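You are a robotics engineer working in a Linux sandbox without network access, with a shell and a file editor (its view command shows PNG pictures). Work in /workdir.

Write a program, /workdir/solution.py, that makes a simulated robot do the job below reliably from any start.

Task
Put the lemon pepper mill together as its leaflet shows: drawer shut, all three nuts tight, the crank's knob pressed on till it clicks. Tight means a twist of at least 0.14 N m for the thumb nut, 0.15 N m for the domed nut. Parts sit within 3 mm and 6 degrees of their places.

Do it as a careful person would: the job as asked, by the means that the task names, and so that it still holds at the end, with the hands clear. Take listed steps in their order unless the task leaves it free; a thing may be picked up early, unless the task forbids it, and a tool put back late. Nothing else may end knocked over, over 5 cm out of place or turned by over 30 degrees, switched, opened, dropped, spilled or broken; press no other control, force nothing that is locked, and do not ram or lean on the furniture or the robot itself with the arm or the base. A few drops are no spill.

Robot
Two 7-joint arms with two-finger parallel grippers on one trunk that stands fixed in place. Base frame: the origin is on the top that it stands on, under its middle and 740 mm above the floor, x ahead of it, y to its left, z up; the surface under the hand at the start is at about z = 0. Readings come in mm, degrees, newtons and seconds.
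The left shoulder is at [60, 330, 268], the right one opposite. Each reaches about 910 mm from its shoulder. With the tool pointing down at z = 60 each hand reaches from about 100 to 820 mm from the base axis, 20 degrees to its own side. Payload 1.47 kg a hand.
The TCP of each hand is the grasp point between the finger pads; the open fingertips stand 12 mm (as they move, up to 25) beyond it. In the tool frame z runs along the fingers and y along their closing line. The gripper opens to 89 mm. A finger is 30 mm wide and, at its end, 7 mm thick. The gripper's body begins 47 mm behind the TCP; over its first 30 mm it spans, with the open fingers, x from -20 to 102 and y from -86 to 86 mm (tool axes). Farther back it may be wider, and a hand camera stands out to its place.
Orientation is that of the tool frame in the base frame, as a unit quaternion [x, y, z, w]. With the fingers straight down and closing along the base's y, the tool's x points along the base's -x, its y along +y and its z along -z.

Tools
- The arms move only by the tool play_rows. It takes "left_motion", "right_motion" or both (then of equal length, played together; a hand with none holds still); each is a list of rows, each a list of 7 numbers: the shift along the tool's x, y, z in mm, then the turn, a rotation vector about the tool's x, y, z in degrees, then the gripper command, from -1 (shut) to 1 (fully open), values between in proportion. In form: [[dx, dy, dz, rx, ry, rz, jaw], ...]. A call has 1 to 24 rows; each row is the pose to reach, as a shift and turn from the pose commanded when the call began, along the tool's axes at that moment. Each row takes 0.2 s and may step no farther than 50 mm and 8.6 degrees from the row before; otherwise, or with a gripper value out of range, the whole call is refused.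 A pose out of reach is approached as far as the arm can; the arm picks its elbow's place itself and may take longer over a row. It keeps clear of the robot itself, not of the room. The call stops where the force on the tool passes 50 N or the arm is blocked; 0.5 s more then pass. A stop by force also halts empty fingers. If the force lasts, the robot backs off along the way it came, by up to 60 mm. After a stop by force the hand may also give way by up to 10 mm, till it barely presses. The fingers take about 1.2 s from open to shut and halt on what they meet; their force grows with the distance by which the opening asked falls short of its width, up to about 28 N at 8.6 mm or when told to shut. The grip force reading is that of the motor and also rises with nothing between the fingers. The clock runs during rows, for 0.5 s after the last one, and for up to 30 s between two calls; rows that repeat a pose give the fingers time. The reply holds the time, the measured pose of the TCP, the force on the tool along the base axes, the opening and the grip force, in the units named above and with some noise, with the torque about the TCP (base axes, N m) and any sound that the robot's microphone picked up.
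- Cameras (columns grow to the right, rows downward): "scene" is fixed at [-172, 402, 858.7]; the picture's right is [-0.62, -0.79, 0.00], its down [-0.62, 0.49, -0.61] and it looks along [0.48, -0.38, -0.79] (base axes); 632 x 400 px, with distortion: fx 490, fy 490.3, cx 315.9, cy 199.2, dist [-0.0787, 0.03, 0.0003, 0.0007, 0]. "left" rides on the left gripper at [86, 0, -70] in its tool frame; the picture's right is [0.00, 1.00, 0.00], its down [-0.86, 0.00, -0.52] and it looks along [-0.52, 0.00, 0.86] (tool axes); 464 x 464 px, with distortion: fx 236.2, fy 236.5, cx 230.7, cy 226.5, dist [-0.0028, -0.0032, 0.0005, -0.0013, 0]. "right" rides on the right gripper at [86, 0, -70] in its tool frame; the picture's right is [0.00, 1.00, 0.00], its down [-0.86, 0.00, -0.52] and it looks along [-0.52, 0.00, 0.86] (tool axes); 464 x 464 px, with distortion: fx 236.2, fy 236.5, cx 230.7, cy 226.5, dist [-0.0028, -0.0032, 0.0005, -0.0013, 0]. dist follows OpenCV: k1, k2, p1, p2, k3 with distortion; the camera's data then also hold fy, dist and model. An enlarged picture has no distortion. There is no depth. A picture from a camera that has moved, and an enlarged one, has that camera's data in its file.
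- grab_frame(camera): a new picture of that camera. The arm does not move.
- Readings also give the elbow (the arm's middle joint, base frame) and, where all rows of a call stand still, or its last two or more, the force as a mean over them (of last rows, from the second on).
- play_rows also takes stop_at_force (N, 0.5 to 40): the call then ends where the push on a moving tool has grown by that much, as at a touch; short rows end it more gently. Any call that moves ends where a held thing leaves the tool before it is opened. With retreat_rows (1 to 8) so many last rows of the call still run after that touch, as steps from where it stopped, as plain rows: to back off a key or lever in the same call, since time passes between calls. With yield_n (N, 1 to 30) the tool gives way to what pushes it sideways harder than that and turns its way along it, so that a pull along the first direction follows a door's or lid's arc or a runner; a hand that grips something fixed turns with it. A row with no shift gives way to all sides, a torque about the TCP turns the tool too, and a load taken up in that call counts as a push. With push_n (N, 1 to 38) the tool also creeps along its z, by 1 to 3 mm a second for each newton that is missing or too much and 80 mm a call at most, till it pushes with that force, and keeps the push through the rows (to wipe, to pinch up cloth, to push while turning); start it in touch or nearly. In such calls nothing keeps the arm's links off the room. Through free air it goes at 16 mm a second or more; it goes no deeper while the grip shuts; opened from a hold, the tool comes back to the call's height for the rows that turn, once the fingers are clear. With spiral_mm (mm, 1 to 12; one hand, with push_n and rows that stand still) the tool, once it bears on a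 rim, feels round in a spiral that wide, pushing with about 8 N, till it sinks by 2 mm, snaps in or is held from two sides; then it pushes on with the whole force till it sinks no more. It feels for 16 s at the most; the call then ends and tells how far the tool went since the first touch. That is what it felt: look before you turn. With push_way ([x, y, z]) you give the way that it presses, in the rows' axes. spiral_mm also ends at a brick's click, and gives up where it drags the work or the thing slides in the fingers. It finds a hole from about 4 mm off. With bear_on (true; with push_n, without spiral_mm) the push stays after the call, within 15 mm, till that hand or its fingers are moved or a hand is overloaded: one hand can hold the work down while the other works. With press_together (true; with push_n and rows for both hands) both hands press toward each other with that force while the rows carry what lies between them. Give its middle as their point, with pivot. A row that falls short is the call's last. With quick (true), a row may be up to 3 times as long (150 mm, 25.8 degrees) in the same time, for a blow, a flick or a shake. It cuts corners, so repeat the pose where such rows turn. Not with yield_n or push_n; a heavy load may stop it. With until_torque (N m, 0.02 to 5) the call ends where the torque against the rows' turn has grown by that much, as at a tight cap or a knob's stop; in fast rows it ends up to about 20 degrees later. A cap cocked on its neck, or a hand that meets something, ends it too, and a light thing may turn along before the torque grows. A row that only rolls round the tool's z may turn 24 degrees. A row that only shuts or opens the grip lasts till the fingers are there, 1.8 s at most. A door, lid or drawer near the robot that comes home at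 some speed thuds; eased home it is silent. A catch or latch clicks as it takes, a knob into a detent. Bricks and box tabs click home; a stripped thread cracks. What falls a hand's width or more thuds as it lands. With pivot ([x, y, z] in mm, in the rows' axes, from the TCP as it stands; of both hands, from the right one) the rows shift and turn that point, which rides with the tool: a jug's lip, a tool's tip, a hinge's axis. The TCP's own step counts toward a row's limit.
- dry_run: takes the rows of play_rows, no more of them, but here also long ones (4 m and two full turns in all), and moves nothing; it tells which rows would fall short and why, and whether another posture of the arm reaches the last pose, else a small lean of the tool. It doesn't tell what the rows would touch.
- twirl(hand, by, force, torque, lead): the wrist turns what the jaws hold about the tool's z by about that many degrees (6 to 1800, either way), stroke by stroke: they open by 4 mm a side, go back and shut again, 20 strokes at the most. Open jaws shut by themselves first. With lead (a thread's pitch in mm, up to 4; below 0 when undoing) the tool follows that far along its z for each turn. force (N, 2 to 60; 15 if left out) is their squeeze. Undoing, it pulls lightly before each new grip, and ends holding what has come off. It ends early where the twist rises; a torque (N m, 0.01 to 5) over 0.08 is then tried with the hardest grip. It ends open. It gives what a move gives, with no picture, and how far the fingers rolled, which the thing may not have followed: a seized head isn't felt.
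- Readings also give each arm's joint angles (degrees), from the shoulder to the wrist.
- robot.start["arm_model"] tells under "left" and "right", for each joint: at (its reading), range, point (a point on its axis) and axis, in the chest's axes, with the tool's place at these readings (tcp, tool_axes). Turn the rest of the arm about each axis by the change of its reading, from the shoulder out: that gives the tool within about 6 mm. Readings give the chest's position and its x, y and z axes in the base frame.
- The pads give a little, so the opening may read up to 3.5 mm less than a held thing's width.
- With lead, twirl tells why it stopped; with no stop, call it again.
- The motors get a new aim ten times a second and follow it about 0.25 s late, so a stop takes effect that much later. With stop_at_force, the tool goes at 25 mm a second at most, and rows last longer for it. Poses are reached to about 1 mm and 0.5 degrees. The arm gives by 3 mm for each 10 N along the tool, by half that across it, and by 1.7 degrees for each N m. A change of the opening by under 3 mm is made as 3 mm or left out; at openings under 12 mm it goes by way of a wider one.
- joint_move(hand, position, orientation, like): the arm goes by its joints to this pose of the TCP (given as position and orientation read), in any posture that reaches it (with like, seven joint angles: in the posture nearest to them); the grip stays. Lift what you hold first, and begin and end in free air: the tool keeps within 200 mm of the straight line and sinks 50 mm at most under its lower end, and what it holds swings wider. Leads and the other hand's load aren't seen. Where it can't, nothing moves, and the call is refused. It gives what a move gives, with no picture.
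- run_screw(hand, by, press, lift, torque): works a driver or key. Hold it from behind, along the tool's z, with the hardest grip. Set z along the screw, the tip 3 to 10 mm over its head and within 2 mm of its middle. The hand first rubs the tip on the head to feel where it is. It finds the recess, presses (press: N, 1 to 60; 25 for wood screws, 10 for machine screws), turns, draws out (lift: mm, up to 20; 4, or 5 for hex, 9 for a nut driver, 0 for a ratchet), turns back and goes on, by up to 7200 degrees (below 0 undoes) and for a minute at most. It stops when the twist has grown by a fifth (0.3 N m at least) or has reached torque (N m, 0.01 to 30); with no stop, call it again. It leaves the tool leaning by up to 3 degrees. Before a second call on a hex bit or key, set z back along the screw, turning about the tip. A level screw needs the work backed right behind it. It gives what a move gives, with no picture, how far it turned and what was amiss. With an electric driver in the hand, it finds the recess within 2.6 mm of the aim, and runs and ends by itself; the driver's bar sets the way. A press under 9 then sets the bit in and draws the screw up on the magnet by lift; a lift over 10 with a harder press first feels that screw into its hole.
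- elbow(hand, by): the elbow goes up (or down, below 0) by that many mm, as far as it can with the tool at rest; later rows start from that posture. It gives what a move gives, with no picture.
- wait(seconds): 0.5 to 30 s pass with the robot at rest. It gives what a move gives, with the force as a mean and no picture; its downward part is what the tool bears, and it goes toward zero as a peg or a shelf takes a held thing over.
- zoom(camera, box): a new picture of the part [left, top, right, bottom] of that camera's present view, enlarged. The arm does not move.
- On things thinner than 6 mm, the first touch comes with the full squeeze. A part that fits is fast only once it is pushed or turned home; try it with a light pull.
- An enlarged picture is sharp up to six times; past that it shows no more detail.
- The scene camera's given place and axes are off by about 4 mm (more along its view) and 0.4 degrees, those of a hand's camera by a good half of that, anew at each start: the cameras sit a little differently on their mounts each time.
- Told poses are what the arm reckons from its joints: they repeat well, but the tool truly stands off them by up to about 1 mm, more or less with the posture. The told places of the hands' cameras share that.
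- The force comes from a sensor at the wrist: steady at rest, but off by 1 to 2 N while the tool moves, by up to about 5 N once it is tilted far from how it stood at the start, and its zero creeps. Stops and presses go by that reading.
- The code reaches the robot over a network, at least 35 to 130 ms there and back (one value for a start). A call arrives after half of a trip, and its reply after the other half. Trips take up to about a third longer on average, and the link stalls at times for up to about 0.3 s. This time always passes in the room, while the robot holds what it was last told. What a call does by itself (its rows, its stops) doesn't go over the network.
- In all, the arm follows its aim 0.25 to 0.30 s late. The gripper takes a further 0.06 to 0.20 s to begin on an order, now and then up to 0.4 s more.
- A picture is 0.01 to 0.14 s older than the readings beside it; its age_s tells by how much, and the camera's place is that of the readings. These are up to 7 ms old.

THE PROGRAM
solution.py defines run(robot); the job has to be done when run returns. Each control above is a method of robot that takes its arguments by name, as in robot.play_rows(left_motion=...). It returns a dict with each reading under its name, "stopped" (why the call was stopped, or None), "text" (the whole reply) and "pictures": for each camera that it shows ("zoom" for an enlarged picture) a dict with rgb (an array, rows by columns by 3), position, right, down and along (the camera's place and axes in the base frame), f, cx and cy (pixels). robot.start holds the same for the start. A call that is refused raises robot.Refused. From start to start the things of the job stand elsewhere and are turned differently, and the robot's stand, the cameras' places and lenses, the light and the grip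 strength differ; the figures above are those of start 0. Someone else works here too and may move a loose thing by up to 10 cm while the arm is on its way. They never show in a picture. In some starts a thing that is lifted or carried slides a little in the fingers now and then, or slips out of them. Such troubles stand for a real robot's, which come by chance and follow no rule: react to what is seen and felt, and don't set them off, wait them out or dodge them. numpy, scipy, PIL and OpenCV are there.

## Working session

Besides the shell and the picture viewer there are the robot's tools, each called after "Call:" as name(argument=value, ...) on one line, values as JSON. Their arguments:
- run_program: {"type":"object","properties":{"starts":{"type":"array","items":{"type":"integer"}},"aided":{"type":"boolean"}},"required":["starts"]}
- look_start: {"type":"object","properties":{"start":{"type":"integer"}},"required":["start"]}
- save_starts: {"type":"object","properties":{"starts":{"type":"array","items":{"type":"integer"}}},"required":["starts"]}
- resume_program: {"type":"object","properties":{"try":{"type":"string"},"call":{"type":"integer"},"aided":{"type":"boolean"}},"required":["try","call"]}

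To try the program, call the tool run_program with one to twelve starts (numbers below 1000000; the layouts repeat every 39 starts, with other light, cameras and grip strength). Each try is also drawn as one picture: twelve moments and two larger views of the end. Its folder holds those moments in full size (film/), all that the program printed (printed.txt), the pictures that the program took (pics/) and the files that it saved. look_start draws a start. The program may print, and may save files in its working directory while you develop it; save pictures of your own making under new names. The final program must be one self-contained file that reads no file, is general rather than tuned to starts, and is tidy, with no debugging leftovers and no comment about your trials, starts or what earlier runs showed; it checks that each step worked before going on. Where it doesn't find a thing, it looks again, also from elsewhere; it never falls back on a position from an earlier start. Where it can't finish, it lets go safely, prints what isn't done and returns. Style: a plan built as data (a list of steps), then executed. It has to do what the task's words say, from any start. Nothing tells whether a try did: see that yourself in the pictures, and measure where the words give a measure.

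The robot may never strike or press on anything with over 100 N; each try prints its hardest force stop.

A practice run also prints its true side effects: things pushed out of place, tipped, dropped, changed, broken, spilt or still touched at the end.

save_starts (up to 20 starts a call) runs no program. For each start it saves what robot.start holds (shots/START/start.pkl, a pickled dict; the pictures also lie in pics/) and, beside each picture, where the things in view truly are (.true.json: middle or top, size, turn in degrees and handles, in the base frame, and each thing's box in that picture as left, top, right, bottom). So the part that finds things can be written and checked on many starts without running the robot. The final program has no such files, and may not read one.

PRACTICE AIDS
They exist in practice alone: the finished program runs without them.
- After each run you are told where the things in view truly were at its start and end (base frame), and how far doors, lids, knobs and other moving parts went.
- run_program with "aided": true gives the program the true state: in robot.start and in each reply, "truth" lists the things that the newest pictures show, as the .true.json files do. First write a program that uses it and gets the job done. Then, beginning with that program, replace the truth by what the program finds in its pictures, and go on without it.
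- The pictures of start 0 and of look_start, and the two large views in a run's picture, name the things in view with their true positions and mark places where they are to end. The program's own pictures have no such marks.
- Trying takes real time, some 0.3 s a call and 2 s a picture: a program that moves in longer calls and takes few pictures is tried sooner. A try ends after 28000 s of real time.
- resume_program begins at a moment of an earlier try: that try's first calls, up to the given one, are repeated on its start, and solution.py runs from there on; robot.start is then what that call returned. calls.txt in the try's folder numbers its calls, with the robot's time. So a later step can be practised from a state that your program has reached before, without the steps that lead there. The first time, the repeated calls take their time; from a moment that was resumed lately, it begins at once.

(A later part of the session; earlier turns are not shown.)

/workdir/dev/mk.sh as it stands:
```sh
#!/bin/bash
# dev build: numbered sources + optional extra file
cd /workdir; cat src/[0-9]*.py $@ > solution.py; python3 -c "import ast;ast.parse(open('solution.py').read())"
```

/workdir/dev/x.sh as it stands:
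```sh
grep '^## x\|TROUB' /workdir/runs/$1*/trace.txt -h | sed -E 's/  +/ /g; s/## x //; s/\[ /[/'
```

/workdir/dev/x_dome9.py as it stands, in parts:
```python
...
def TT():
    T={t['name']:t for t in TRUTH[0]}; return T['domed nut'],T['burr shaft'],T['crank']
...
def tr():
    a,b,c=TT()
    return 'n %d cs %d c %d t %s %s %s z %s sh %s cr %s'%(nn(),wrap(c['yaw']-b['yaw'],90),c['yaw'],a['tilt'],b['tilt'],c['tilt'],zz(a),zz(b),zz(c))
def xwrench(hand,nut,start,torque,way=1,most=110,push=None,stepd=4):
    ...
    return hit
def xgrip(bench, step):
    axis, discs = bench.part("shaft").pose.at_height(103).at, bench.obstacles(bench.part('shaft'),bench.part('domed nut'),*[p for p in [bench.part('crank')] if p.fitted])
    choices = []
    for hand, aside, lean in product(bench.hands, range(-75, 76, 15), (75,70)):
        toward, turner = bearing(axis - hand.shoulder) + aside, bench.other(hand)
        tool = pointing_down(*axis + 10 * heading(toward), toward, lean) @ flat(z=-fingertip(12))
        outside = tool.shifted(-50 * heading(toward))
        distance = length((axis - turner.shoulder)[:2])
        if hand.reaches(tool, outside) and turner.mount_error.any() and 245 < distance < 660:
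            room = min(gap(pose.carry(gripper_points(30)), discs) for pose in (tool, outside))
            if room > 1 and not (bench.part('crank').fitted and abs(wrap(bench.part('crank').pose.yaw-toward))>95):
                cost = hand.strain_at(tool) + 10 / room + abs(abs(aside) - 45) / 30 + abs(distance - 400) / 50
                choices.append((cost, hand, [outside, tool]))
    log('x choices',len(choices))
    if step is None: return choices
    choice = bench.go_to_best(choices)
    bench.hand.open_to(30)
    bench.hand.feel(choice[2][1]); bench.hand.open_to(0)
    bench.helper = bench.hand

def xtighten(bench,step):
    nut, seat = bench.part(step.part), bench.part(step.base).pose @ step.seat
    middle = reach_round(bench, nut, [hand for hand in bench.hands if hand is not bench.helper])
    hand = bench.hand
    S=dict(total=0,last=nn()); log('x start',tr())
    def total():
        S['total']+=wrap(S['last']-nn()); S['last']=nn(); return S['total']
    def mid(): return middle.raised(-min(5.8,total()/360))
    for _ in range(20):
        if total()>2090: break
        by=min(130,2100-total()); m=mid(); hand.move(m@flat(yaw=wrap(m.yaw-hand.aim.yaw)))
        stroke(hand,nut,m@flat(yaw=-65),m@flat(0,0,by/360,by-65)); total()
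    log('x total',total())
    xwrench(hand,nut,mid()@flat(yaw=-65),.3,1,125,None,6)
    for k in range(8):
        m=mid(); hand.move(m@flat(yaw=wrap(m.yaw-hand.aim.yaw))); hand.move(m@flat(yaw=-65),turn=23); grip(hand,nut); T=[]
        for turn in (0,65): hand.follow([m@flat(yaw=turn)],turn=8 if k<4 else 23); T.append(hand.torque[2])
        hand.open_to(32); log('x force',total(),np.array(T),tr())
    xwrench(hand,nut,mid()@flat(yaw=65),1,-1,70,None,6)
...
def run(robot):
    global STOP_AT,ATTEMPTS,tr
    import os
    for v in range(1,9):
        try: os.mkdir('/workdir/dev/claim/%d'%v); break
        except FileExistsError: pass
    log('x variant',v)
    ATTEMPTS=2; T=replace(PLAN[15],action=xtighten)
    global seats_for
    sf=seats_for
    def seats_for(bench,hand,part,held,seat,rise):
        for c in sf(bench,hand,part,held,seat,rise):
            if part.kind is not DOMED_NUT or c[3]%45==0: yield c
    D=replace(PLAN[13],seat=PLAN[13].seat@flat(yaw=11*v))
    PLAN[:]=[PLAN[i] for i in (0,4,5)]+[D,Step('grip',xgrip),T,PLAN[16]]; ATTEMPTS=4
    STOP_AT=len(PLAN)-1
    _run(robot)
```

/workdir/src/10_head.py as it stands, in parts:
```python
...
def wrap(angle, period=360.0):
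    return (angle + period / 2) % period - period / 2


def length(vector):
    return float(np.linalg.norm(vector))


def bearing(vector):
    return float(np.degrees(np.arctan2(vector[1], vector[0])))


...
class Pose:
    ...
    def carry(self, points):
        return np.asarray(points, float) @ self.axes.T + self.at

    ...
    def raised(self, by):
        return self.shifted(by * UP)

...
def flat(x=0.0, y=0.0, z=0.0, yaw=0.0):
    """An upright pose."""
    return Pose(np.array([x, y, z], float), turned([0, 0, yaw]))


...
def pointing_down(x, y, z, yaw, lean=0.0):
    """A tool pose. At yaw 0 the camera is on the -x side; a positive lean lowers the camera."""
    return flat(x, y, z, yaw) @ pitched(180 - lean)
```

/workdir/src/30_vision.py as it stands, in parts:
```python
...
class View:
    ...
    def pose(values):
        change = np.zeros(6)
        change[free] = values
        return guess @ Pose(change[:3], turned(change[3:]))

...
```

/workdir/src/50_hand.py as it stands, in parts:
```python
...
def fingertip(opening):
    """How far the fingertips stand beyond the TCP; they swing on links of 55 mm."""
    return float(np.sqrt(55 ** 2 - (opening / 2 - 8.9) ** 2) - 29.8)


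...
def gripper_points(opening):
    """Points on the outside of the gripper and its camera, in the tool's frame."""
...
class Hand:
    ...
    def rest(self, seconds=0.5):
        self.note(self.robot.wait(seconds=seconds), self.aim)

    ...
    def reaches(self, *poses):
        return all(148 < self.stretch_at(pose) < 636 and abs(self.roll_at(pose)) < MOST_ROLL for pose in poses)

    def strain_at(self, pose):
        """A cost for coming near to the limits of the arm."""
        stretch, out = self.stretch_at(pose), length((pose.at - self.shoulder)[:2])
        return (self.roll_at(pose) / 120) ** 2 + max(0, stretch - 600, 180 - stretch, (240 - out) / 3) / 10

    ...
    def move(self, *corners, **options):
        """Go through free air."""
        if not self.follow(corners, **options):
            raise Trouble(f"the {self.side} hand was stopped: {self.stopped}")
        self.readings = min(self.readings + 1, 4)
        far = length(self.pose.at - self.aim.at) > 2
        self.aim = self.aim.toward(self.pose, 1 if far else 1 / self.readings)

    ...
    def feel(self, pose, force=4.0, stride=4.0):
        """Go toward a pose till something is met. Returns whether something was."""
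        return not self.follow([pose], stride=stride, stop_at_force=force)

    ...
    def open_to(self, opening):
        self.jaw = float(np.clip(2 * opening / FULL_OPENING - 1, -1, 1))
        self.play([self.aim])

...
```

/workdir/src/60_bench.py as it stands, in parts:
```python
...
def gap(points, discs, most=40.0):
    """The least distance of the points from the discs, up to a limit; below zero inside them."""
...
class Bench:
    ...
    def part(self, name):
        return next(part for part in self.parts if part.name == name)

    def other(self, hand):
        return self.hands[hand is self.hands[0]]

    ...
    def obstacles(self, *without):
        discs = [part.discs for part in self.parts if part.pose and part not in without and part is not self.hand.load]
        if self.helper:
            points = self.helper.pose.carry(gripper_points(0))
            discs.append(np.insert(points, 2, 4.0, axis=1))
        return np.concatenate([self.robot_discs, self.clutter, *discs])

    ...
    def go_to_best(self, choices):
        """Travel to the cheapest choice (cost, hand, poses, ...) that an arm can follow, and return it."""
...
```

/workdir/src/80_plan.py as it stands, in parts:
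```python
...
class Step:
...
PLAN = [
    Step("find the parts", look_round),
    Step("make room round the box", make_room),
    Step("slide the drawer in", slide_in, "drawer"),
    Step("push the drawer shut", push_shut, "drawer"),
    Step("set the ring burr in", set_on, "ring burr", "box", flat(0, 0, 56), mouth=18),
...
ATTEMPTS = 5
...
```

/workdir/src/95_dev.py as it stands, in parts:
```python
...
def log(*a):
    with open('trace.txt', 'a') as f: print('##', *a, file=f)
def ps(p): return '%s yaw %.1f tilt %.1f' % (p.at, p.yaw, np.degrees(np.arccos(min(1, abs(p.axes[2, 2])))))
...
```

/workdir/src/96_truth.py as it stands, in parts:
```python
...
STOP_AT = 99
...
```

```bash
cd /workdir; for s in 37 115 154 232; do dev/x.sh 042_start$s | sed -E 's/ sh [0-9/]+//; s/ cr [0-9/]+//; s/ c -?[0-9]+ t . . .//; s/ [0-9.]+ \[[^]]* [^]]* [^]]*\]//; s/\/14.\/15.//' | paste - - - - ; done
```

```text
variant 3	choices 14	start n 86 cs -13 z 143/153/163	total 2105.0
grip n 141 cs -13 z 138	6 0.01 0.01 n 140 cs -13 z 138	12 0.02 0.01 n 134 cs -13 z 138	18 0.02 0.02 n 129 cs -13 z 138
24 0.01 0.01 n 123 cs -13 z 138	30 0.01 0.01 n 117 cs -13 z 138	36 0.05 0.04 n 111 cs -13 z 138	42 0.10 0.09 n 105 cs -13 z 138
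48 0.12 0.06 n 99 cs -13 z 138	54 0.16 0.18 n 94 cs -12 z 138	60 0.14 0.12 n 94 cs -6 z 138	66 0.09 0.04 n 94 cs 0 z 138
72 0.13 0.12 n 94 cs 6 z 138	78 0.19 0.19 n 92 cs 10 z 138	84 0.18 0.13 n 86 cs 10 z 137	90 0.18 0.13 n 86 cs 16 z 137
96 0.13 0.15 n 86 cs 22 z 138	102 0.11 0.03 n 87 cs 29 z 137	108 0.12 0.06 n 86 cs 34 z 138	114 0.18 0.14 n 86 cs 40 z 137
120 0.18 0.16 n 86 cs -44 z 137	open n 87 cs -44 z 137	force 2160.0 [0.18 0.15] n 86 cs -5 z 137	force 2159.0 [0.16 0.18] n 87 cs 11 z 137
force 2160.0 [0.1 0.16] n 86 cs -40 z 137	force 2160.0 [0.12 0.09] n 86 cs 0 z 137	force 2160.0 [0.14 0.14] n 86 cs 37 z 137	force 2160.0 [0.18 0.14] n 86 cs -35 z 137
force 2160.0 [0.11 0.14] n 86 cs 5 z 137	force 2160.0 [0.19 0.22] n 86 cs 44 z 137	grip n 86 cs 44 z 137	6 0.00 0.01 n 86 cs 44 z 137
12 -0.12 -0.11 n 86 cs 43 z 137	18 -0.15 -0.09 n 86 cs 37 z 137	24 -0.19 -0.14 n 88 cs 33 z 137	30 -0.19 -0.14 n 94 cs 33 z 138
36 -0.13 -0.14 n 100 cs 33 z 138	42 -0.10 -0.09 n 106 cs 33 z 138	48 -0.05 -0.04 n 112 cs 33 z 138	54 -0.01 -0.01 n 118 cs 33 z 138
60 -0.01 -0.01 n 124 cs 33 z 138	66 -0.02 -0.02 n 130 cs 33 z 138	open n 130 cs 33 z 138	
variant 4	## TROUBLE set the shaft in the left hand was stopped: stopped in row 7 (left hand): the held thing left the tool; the commanded pose is now the measured one	choices 14	start n 51 cs -15 z 143/153/163
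total 2106.0	grip n 105 cs -17 z 138	6 0.01 0.01 n 100 cs -17 z 138	12 0.02 0.01 n 87 cs -17 z 138
18 0.02 0.01 n 81 cs -17 z 138	24 0.05 0.05 n 75 cs -17 z 138	30 0.09 0.08 n 69 cs -17 z 138	36 0.13 0.11 n 63 cs -17 z 138
42 0.16 0.18 n 58 cs -16 z 138	48 0.15 0.14 n 58 cs -10 z 138	54 0.10 0.11 n 58 cs -4 z 138	60 0.07 0.05 n 58 cs 2 z 138
66 0.15 0.12 n 58 cs 8 z 138	72 0.18 0.16 n 57 cs 13 z 138	78 0.11 0.08 n 56 cs 18 z 138	84 0.13 0.11 n 56 cs 24 z 138
90 0.08 0.06 n 56 cs 30 z 138	96 0.12 0.10 n 56 cs 36 z 138	102 0.15 0.15 n 56 cs 42 z 138	108 0.15 0.14 n 56 cs -42 z 138
114 0.09 0.08 n 56 cs -36 z 138	120 0.07 0.06 n 56 cs -30 z 138	open n 56 cs -30 z 138	force n 51 cs 4 z 137
force 2160.0 [0.13 0.14] n 51 cs 21 z 137	force 2160.0 [0.14 0.09] n 51 cs -29 z 137	force 2160.0 [0.1 0.14] n 51 cs 11 z 137	force 2160.0 [0.17 0.12] n 51 cs -41 z 137
force 2160.0 [0.08 0.11] n 51 cs -25 z 137	force 2160.0 [0.16 0.18] n 51 cs 15 z 137	force 2160.0 [0.12 0.12] n 51 cs -35 z 137	grip n 51 cs -35 z 137
6 0.07 0.08 n 51 cs -35 z 137	12 -0.15 -0.12 n 51 cs -36 z 137	18 -0.12 -0.10 n 51 cs -42 z 137	24 -0.07 -0.06 n 51 cs 42 z 137
30 -0.12 -0.11 n 51 cs 36 z 137	36 -0.19 -0.12 n 51 cs 30 z 137	42 -0.13 -0.11 n 52 cs 25 z 137	48 -0.12 -0.09 n 51 cs 19 z 137
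54 -0.07 -0.04 n 51 cs 12 z 137	60 -0.13 -0.13 n 51 cs 6 z 137	66 -0.16 -0.14 n 51 cs 1 z 137	open n 51 cs 1 z 137
variant 1	## TROUBLE set the domed nut on the domed nut is not where it was	choices 14	start n 199 cs -10 z 143/153/163
total 2106.0	grip n 253 cs -10 z 138	6 0.02 0.01 n 247 cs -10 z 138	12 0.02 0.02 n 241 cs -10 z 138
18 0.02 0.01 n 235 cs -10 z 138	24 0.01 0.01 n 229 cs -10 z 138	30 0.05 0.05 n 223 cs -10 z 138	36 0.09 0.09 n 217 cs -10 z 138
42 0.13 0.13 n 211 cs -10 z 138	48 0.12 0.09 n 210 cs -5 z 138	54 0.08 0.07 n 211 cs 2 z 138	60 0.14 0.14 n 210 cs 7 z 138
66 0.16 0.15 n 207 cs 10 z 138	72 0.18 0.16 n 204 cs 13 z 138	78 0.12 0.12 n 204 cs 19 z 138	84 0.11 0.11 n 205 cs 26 z 138
90 0.07 0.07 n 205 cs 32 z 138	96 0.14 0.13 n 205 cs 38 z 138	102 0.16 0.12 n 205 cs 43 z 138	108 0.15 0.15 n 204 cs -41 z 138
114 0.10 0.08 n 204 cs -35 z 138	120 0.03 0.04 n 205 cs -28 z 138	open n 205 cs -28 z 138	force 2161.0 [0.18 0.17] n 198 cs -12 z 137
force 2160.0 [0.15 0.13] n 199 cs 29 z 137	force 2160.0 [0.11 0.18] n 199 cs -21 z 137	force 2160.0 [0.2 0.18] n 199 cs 18 z 137	force 2160.0 [0.1 0.09] n 199 cs 33 z 137
force 2160.0 [0.17 0.17] n 199 cs -17 z 137	force 2160.0 [0.18 0.14] n 199 cs 23 z 137	force n 199 cs 33 z 137	grip n 198 cs 33 z 137
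6 -0.19 -0.18 n 203 cs 32 z 137	12 -0.19 -0.17 n 206 cs 29 z 137	18 -0.15 -0.14 n 211 cs 29 z 137	24 -0.10 -0.09 n 218 cs 29 z 137
30 -0.05 0.00 n 225 cs 30 z 138	36 -0.02 -0.02 n 231 cs 30 z 138	42 -0.03 -0.03 n 237 cs 30 z 138	48 -0.03 -0.03 n 243 cs 30 z 138
54 -0.03 -0.03 n 249 cs 30 z 138	60 -0.03 -0.03 n 255 cs 30 z 138	66 -0.03 -0.03 n 261 cs 30 z 138	open n 261 cs 30 z 138
variant 2	choices 14	start n 75 cs -16 z 143/153/163	total 2105.0
grip n 130 cs -17 z 138	6 0.00 0.00 n 124 cs -17 z 138	12 0.02 0.01 n 118 cs -17 z 138	18 0.01 0.02 n 112 cs -17 z 138
24 0.02 0.02 n 106 cs -17 z 138	30 0.02 0.02 n 101 cs -17 z 138	36 -0.04 -0.04 n 101 cs -17 z 138	42 0.04 0.04 n 100 cs -17 z 138
48 0.07 0.08 n 94 cs -17 z 138	54 0.14 0.12 n 88 cs -17 z 138	60 0.14 0.18 n 83 cs -17 z 138	66 0.12 0.11 n 83 cs -11 z 138
72 0.10 0.07 n 83 cs -5 z 138	78 0.07 0.05 n 83 cs 1 z 137	84 0.13 0.11 n 83 cs 7 z 138	90 0.16 0.15 n 83 cs 13 z 138
96 0.14 0.07 n 82 cs 18 z 138	102 0.10 0.09 n 82 cs 24 z 137	108 0.08 0.05 n 82 cs 30 z 137	114 0.10 0.06 n 82 cs 36 z 137
120 0.17 0.14 n 82 cs 42 z 137	open n 82 cs 41 z 138	force 2157.0 [0.15 0.16] n 78 cs -13 z 138	force 2159.0 [0.1 0.07] n 76 cs 1 z 138
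force 2159.0 [0.1 0.14] n 76 cs 40 z 137	force 2160.0 [0.16 0.16] n 75 cs -11 z 137	force 2160.0 [0.08 0.07] n 75 cs -1 z 137	force n 75 cs 43 z 137
force 2160.0 [0.15 0.14] n 75 cs -7 z 137	force 2160.0 [0.08 0.06] n 75 cs 33 z 137	grip n 75 cs 33 z 137	6 0.03 0.03 n 75 cs 33 z 137
12 -0.12 -0.12 n 75 cs 33 z 137	18 -0.18 -0.16 n 75 cs 27 z 137	24 -0.13 -0.11 n 75 cs 21 z 137	30 -0.11 -0.09 n 75 cs 15 z 137
36 -0.11 -0.09 n 75 cs 9 z 137	42 -0.16 -0.13 n 75 cs 3 z 137	48 -0.17 -0.16 n 76 cs -2 z 137	54 -0.14 -0.10 n 75 cs -9 z 137
60 -0.10 -0.08 n 75 cs -15 z 137	66 -0.10 -0.09 n 75 cs -21 z 138	open n 75 cs -21 z 138	
```

```bash
cd /workdir && rm -rf dev/claim; mkdir dev/claim; python3 - <<'E'
s=open('dev/x_dome9.py').read()
a=s.index('def xgrip'); b=s.index('def xtighten')
s=s[:a]+'''def xgrip(bench, step):
    crank=bench.part('crank')
    axis, discs = bench.part("shaft").pose.at, bench.obstacles(crank)
    choices = []
    for hand, aside, lean in product(bench.hands, range(-45, 46, 15), (60,)):
        toward, turner = crank.pose.yaw+180 + aside, bench.other(hand)
        tool = pointing_down(*crank.pose.carry([72,0,6]), toward, lean) @ flat(z=10-fingertip(20))
        outside = tool@flat(z=-40)
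        distance = length((axis - turner.shoulder)[:2])
        if hand.side=='left' and hand.reaches(tool, outside) and abs(wrap(toward-bearing(axis-hand.shoulder)))<80:
            room = min(gap(pose.carry(gripper_points(36)), discs) for pose in (tool, outside))
            if room > 1:
                choices.append((hand.strain_at(tool) + 10 / room + abs(aside)/30, hand, [outside, tool]))
    log('x choices',len(choices),ps(crank.pose))
    choice = bench.go_to_best(choices)
    h=bench.hand; h.open_to(36)
    h.feel(choice[2][1]); h.open_to(0); log('x gripped',h.opening,h.force,tr())
    h.move(h.aim.raised(72*np.sin(np.radians(crank.pose.dip))),stride=2); h.rest(); log('x level',h.force,tr())
    for _ in range(3):
        c=TT()[2]
        if c['tilt']==0: break
        h.move(h.aim.raised((-1 if c['foot_top_z'][1]>149 else 1)*c['tilt']*1.1),stride=2); h.rest(); log('x level',h.force,tr())
    bench.helper = h; h.mount_error=np.zeros(6)
'''+s[b:]
a=s.index("    global seats_for"); b=s.index("    STOP_AT=len")
s=s[:a]+"""    def orient(bench,step):
        sh=bench.part('shaft'); way=bearing(bench.hands[1].shoulder-sh.pose.at)
        sh.pose=min([sh.pose@flat(yaw=k) for k in (0,90,180,270)],key=lambda p:abs(wrap(p.yaw-way)))
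    PLAN[:]=[PLAN[i] for i in (0,4,5,6)]+[Step('o',orient),PLAN[12],Step('grip',xgrip),PLAN[13],T,PLAN[16]]; ATTEMPTS=4
"""+s[b:]
s=s.replace("for k in range(8):","for k in range(4):").replace("    log('x total',total())\n","    log('x total',total())\n    xwrench(hand,nut,mid()@flat(yaw=-65),.3,1,125,None,6)\n")
open('dev/x_dome10.py','w').write(s)
E
dev/mk.sh dev/x_dome10.py
```

```text
(no output)
```

Call:
run_program(starts=[37,115,154,232], aided=true)

```text
start 37: the program ran to its end; ended at 798 s after 565 calls; force stops 0; side effects: pm crank is still touched; picture: runs/043_start37/film.png
truly, at the start (base frame, mm): mill box middle [289.0, 43.0, 44.0], turned -92.0 degrees; mill drawer middle [85.0, 182.0, 20.0], turned 53.0 degrees; ring burr middle [371.0, 348.0, 14.0], turned -160.0 degrees; burr shaft middle [289.0, 277.0, 46.0], turned 37.0 degrees; copper hopper middle [378.0, 224.0, 18.0], turned 83.0 degrees; setting collar middle [151.0, -14.0, 7.0], turned 61.0 degrees; crank middle [145.0, -102.0, 12.0], turned -15.0 degrees; thumb nut middle [253.0, -143.0, 8.0], turned 49.0 degrees; thumb nut middle [245.0, -75.0, 8.0], turned 145.0 degrees; domed nut middle [375.0, -27.0, 10.0], turned 98.0 degrees; crank knob middle [421.0, -78.0, 17.0], turned -57.0 degrees; leaflet middle [565.0, 43.0, 133.0], turned -90.0 degrees; juice glass middle [300.0, -360.0, 31.0], turned -90.0 degrees
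truly, at the end (base frame, mm): mill box middle [288.0, 42.0, 44.0], turned -92.0 degrees; mill drawer middle [85.0, 182.0, 20.0], turned 53.0 degrees; ring burr middle [288.0, 42.0, 72.0], turned -124.0 degrees; burr shaft middle [288.0, 43.0, 103.0], turned -10.0 degrees; copper hopper middle [288.0, 43.0, 92.0], turned 88.0 degrees; setting collar middle [151.0, -14.0, 7.0], turned 61.0 degrees; crank middle [295.0, 81.0, 133.0], turned 80.0 degrees; thumb nut middle [253.0, -143.0, 8.0], turned 49.0 degrees; thumb nut middle [245.0, -75.0, 8.0], turned 145.0 degrees; domed nut middle [289.0, 47.0, 148.0], turned 9.0 degrees; crank knob middle [346.0, -82.0, 17.0], turned -54.0 degrees; leaflet middle [565.0, 43.0, 133.0], turned -90.0 degrees; juice glass middle [300.0, -360.0, 31.0], turned -90.0 degrees

start 115: the program ran to its end; ended at 480 s after 341 calls; force stops 0; side effects: pm crank is still touched; picture: runs/043_start115/film.png
truly, at the start (base frame, mm): mill box middle [289.0, 43.0, 44.0], turned -92.0 degrees; mill drawer middle [85.0, 182.0, 20.0], turned 53.0 degrees; ring burr middle [371.0, 349.0, 14.0], turned -160.0 degrees; burr shaft middle [289.0, 277.0, 46.0], turned 37.0 degrees; copper hopper middle [378.0, 224.0, 18.0], turned 83.0 degrees; setting collar middle [151.0, -14.0, 7.0], turned 61.0 degrees; crank middle [145.0, -102.0, 12.0], turned -15.0 degrees; thumb nut middle [253.0, -143.0, 8.0], turned 49.0 degrees; thumb nut middle [245.0, -75.0, 8.0], turned 145.0 degrees; domed nut middle [375.0, -27.0, 10.0], turned 98.0 degrees; crank knob middle [421.0, -78.0, 17.0], turned -57.0 degrees; leaflet middle [565.0, 43.0, 133.0], turned -90.0 degrees; juice glass middle [300.0, -360.0, 31.0], turned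 -90.0 degrees
truly, at the end (base frame, mm): mill box middle [289.0, 42.0, 44.0], turned -92.0 degrees; mill drawer middle [85.0, 182.0, 20.0], turned 53.0 degrees; ring burr middle [290.0, 42.0, 70.0], turned -127.0 degrees; burr shaft middle [289.0, 42.0, 103.0], turned -6.0 degrees; copper hopper middle [289.0, 42.0, 92.0], turned 89.0 degrees; setting collar middle [151.0, -14.0, 7.0], turned 61.0 degrees; crank middle [346.0, 429.0, 361.0], turned 38.0 degrees; thumb nut middle [253.0, -143.0, 8.0], turned 49.0 degrees; thumb nut middle [245.0, -75.0, 8.0], turned 145.0 degrees; domed nut middle [305.0, 35.0, 117.0], turned 53.0 degrees; crank knob middle [421.0, -78.0, 17.0], turned -57.0 degrees
Trying to set the domed nut on: the domed nut is not where it was.
Trying to set the domed nut on: the domed nut is not where it was.
Trying to set the domed nut on: the domed nut is not where it was.
Trying to set the domed nut on: the domed nut is not where it was.
Not done: set the domed nut on; tighten the domed nut; free the crank.

start 154: the program crashed; ended at 370 s after 258 calls; force stops 0; side effects: none; picture: runs/043_start154/film.png
truly, at the start (base frame, mm): mill box middle [289.0, 43.0, 44.0], turned -92.0 degrees; mill drawer middle [85.0, 182.0, 20.0], turned 53.0 degrees; ring burr middle [371.0, 349.0, 14.0], turned -160.0 degrees; burr shaft middle [289.0, 277.0, 46.0], turned 37.0 degrees; copper hopper middle [378.0, 224.0, 18.0], turned 83.0 degrees; setting collar middle [151.0, -14.0, 7.0], turned 61.0 degrees; crank middle [145.0, -102.0, 12.0], turned -15.0 degrees; thumb nut middle [253.0, -143.0, 8.0], turned 49.0 degrees; thumb nut middle [245.0, -75.0, 8.0], turned 145.0 degrees; domed nut middle [375.0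, -27.0, 10.0], turned 98.0 degrees; crank knob middle [421.0, -78.0, 17.0], turned -57.0 degrees; leaflet middle [565.0, 43.0, 133.0], turned -90.0 degrees; juice glass middle [300.0, -360.0, 31.0], turned -90.0 degrees
truly, at the end (base frame, mm): mill box middle [289.0, 43.0, 44.0], turned -92.0 degrees; mill drawer middle [85.0, 182.0, 20.0], turned 53.0 degrees; ring burr middle [290.0, 43.0, 70.0], turned -117.0 degrees; burr shaft middle [289.0, 43.0, 102.0], turned -5.0 degrees; copper hopper middle [290.0, 43.0, 92.0], turned 87.0 degrees; setting collar middle [151.0, -14.0, 7.0], turned 61.0 degrees; crank middle [253.0, 46.0, 134.0], turned 174.0 degrees; thumb nut middle [253.0, -143.0, 8.0], turned 49.0 degrees; thumb nut middle [245.0, -75.0, 8.0], turned 145.0 degrees; domed nut middle [375.0, -27.0, 10.0], turned 98.0 degrees; crank knob middle [421.0, -78.0, 17.0], turned -57.0 degrees; leaflet middle [565.0, 43.0, 133.0], turned -90.0 degrees
Traceback (most recent call last):
  File "solution.py", line 1884, in run
    _run(robot)
    ~~~~^^^^^^^
  File "solution.py", line 1730, in run
    if not carry_out(bench, step):
           ~~~~~~~~~^^^^^^^^^^^^^
  File "solution.py", line 1714, in carry_out
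    step.action(bench, step)
    ~~~~~~~~~~~^^^^^^^^^^^^^
  File "solution.py", line 1841, in xgrip
    h.feel(choice[2][1]); h.open_to(0); log('x gripped',h.opening,h.force,tr())
           ~~~~~~^^^
TypeError: 'NoneType' object is not subscriptable

start 232: the program ran to its end; ended at 545 s after 377 calls; force stops 0; side effects: none; picture: runs/043_start232/film.png
truly, at the start (base frame, mm): mill box middle [289.0, 43.0, 44.0], turned -92.0 degrees; mill drawer middle [85.0, 182.0, 20.0], turned 53.0 degrees; ring burr middle [371.0, 348.0, 14.0], turned -160.0 degrees; burr shaft middle [289.0, 277.0, 46.0], turned 37.0 degrees; copper hopper middle [378.0, 224.0, 18.0], turned 83.0 degrees; setting collar middle [151.0, -14.0, 7.0], turned 61.0 degrees; crank middle [145.0, -102.0, 12.0], turned -15.0 degrees; thumb nut middle [253.0, -143.0, 8.0], turned 49.0 degrees; thumb nut middle [245.0, -75.0, 8.0], turned 145.0 degrees; domed nut middle [375.0, -27.0, 10.0], turned 98.0 degrees; crank knob middle [421.0, -78.0, 17.0], turned -57.0 degrees; leaflet middle [565.0, 43.0, 133.0], turned -90.0 degrees; juice glass middle [300.0, -360.0, 31.0], turned -90.0 degrees
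truly, at the end (base frame, mm): mill box middle [289.0, 43.0, 44.0], turned -92.0 degrees; mill drawer middle [85.0, 182.0, 20.0], turned 53.0 degrees; ring burr middle [412.0, 342.0, 22.0], turned -98.0 degrees; burr shaft middle [289.0, 277.0, 46.0], turned 37.0 degrees; copper hopper middle [378.0, 224.0, 18.0], turned 83.0 degrees; setting collar middle [151.0, -14.0, 7.0], turned 61.0 degrees; crank middle [145.0, -102.0, 12.0], turned -15.0 degrees; thumb nut middle [253.0, -143.0, 8.0], turned 49.0 degrees; thumb nut middle [245.0, -75.0, 8.0], turned 145.0 degrees; domed nut middle [375.0, -27.0, 10.0], turned 98.0 degrees; crank knob middle [421.0, -78.0, 17.0], turned -57.0 degrees
Trying to set the ring burr in: the left hand was stopped: stopped in row 5 (left hand): the held thing left the tool; the commanded pose is now the measured one.
Trying to set the ring burr in: the ring burr is not where it was.
Trying to set the ring burr in: the ring burr is not where it was.
Trying to set the ring burr in: the ring burr is not where it was.
Not done: set the ring burr in; set the shaft in; set the hopper on; o; set the crank on; grip; set the domed nut on; tighten the domed nut; free the crank.
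```

```bash
cd /workdir; for s in 37 115 154 232; do dev/x.sh 043_start$s | sed -E 's/ sh [0-9/]+//; s/ cr [0-9/]+//; s/ c -?[0-9]+ t (.) (.) (.)/ t\1\2\3/; s/ 2[0-9.]+ \[[^]]* [^]]* [^]]*\]//; s/\/14.\/15.//' | paste - - - - ; done
```

```text
variant 3	choices 3 [289.51 42.98 126.61] yaw 86.4 tilt 7.2	gripped 19.6 [1.1 0.5 0.9] n 103 cs -1 t027 z 0/10/20	level [0.5 -0.1 0.3] n 104 cs 0 t017 z 0/10/20
level [0.1 0.1 0.6] n 104 cs 0 t027 z 0/10/20	level [1. 1.1 6.7] n 104 cs 0 t0211 z 0/10/20	level [1.2 0.5 16.6] n 105 cs 0 t0419 z 0/10/20	start n 214 cs 0 t5518 z 143/154/165
total 1743.0	grip n 271 cs 0 t449 z 138/149/160	6 0.04 0.02 n 265 cs 0 t449 z 138/149/160	12 0.04 0.01 n 260 cs 0 t449 z 138/149/160
18 0.04 0.02 n 254 cs 0 t449 z 138/149/160	24 0.03 0.02 n 248 cs 0 t449 z 138/149/160	30 0.02 0.02 n 242 cs 0 t449 z 138/149/160	36 0.03 0.02 n 237 cs 0 t449 z 138/149/160
42 0.03 0.02 n 231 cs 0 t449 z 138/149/160	48 0.03 0.02 n 225 cs 0 t449 z 138/149/160	54 0.03 0.02 n 220 cs 0 t449 z 138/149/160	60 0.05 0.03 n 215 cs 1 t449 z 138/149/160
66 0.00 0.02 n 209 cs 1 t449 z 138/149/160	72 0.05 0.03 n 204 cs 1 t449 z 138/149/160	78 0.05 0.04 n 198 cs 1 t449 z 138/149/160	84 0.04 0.03 n 193 cs 1 t449 z 138/149/160
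90 0.04 0.04 n 187 cs 1 t449 z 138/149/160	96 0.05 0.04 n 182 cs 1 t449 z 138/149/160	102 0.05 0.04 n 177 cs 1 t449 z 138/149/160	108 0.05 0.05 n 172 cs 1 t449 z 138/149/160
114 0.04 0.05 n 167 cs 1 t449 z 138/149/160	120 -0.04 -0.01 n 168 cs 1 t449 z 138/149/160	open n 168 cs 1 t449 z 138/149/160	grip n 168 cs 1 t449 z 138/149/160
6 0.03 0.02 n 161 cs 1 t449 z 138/149/160	12 0.04 0.02 n 155 cs 1 t449 z 138/149/160	18 0.03 0.02 n 149 cs 1 t449 z 138/149/160	24 0.03 0.02 n 143 cs 1 t449 z 138/149/160
30 0.03 0.02 n 137 cs 1 t449 z 138/149/160	36 0.03 0.03 n 131 cs 2 t449 z 138/149/160	42 0.05 0.05 n 125 cs 1 t449 z 138/149/160	48 0.05 0.04 n 119 cs 2 t449 z 138/149/160
54 0.04 0.03 n 113 cs 2 t449 z 138/149/160	60 0.04 0.03 n 107 cs 2 t449 z 138/149/160	66 0.04 0.04 n 100 cs 2 t449 z 138/149/160	72 0.04 0.04 n 94 cs 2 t449 z 138/149/160
78 0.05 0.04 n 87 cs 2 t448 z 138	84 0.05 0.05 n 81 cs 2 t448 z 138	90 0.05 0.05 n 75 cs 2 t448 z 138	96 0.05 0.05 n 68 cs 1 t448 z 138
102 0.05 0.04 n 62 cs 1 t448 z 138	108 0.03 0.03 n 55 cs 1 t448 z 138	114 0.05 0.04 n 49 cs 1 t448 z 138/149/160	120 0.05 0.03 n 43 cs 1 t448 z 138/149/160
open n 42 cs 0 t448 z 137/149/160	force 2057.0 [0.05 0.28] n 317 cs 1 t448 z 137	force 2058.0 [0.04 0.26] n 316 cs 0 t447 z 137	force 2058.0 [0.04 0.29] n 316 cs 0 t447 z 137
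force 2058.0 [0.03 0.28] n 316 cs 0 t447 z 137	grip n 316 cs 0 t447 z 137	6 -0.02 -0.00 n 320 cs -1 t447 z 137	12 -0.02 -0.01 n 326 cs -1 t447 z 137
18 -0.02 -0.01 n 332 cs -1 t447 z 137	24 -0.03 -0.02 n 338 cs -1 t447 z 137	30 -0.01 -0.01 n 344 cs 0 t447 z 138	36 -0.03 -0.02 n 350 cs 0 t447 z 138
42 -0.03 -0.02 n 356 cs 0 t447 z 138	48 -0.04 -0.03 n 1 cs 0 t447 z 138	54 -0.03 -0.02 n 7 cs 0 t447 z 138	60 -0.03 -0.03 n 13 cs 0 t448 z 138
66 -0.04 -0.03 n 19 cs 0 t448 z 138	open n 19 cs 0 t448 z 138		
variant 2	choices 3 [289.71 43.18 126.5 ] yaw 89.5 tilt 3.9	gripped 19.2 [2.8 -3. 1.4] n 100 cs 0 t014 z 0/10/20	level [2.5 -2.8 -0.1] n 100 cs 0 t014 z 0/10/20
level [2.4 -2.8 1.7] n 100 cs 0 t014 z 0/10/20	level [2.7 -2.8 3.9] n 100 cs 0 t017 z 0/10/20	level [2.9 -1.6 6.4] n 101 cs 0 t0212 z 0/10/20	## TROUBLE set the domed nut on the domed nut is not where it was
## TROUBLE set the domed nut on the domed nut is not where it was	## TROUBLE set the domed nut on the domed nut is not where it was	## TROUBLE set the domed nut on the domed nut is not where it was	
variant 1	choices 0 [289.74 41.96 126.81] yaw 174.3 tilt 7.2		
variant 4	## TROUBLE set the ring burr in the left hand was stopped: stopped in row 5 (left hand): the held thing left the tool; the commanded pose is now the measured one	## TROUBLE set the ring burr in the ring burr is not where it was	## TROUBLE set the ring burr in the ring burr is not where it was
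## TROUBLE set the ring burr in the ring burr is not where it was			
```

```bash
cd /workdir; ls; wc -l src/*.py; cat dev/mk.sh; ls dev
```

```text
dev
old
pics
runs
shots
solution.py
src
start0
  103 src/10_head.py
  185 src/20_parts.py
  142 src/30_vision.py
  123 src/40_find.py
  236 src/50_hand.py
  444 src/60_bench.py
  427 src/70_steps.py
   73 src/80_plan.py
   23 src/95_dev.py
   41 src/96_truth.py
 1797 total
#!/bin/bash
# dev build: numbered sources + optional extra file
cd /workdir; cat src/[0-9]*.py $@ > solution.py; python3 -c "import ast;ast.parse(open('solution.py').read())"
B.py
L.py
b2.py
base.py
cal37.npy
claim
ed.py
hl.sh
lay.py
leaf.png
m.png
m0.png
m1.png
meas1.py
meas2.py
meas3.py
meas4.py
mk.sh
mont.py
resume.pkl
rs.sh
shaftpics.pkl
st_a.pkl
st_b.pkl
st_c.pkl
st_e.pkl
t1.py
t10.py
t11.py
t12.py
t13.py
t2.py
t20.py
t21.py
t3.py
t4.py
t5.py
t6.py
t7.py
t8.py
t9.py
tr.sh
trace.txt
vt.py
x.sh
x_dome.py
x_dome10.py
x_dome5.py
x_dome6.py
x_dome7.py
x_dome8.py
x_dome9.py
```

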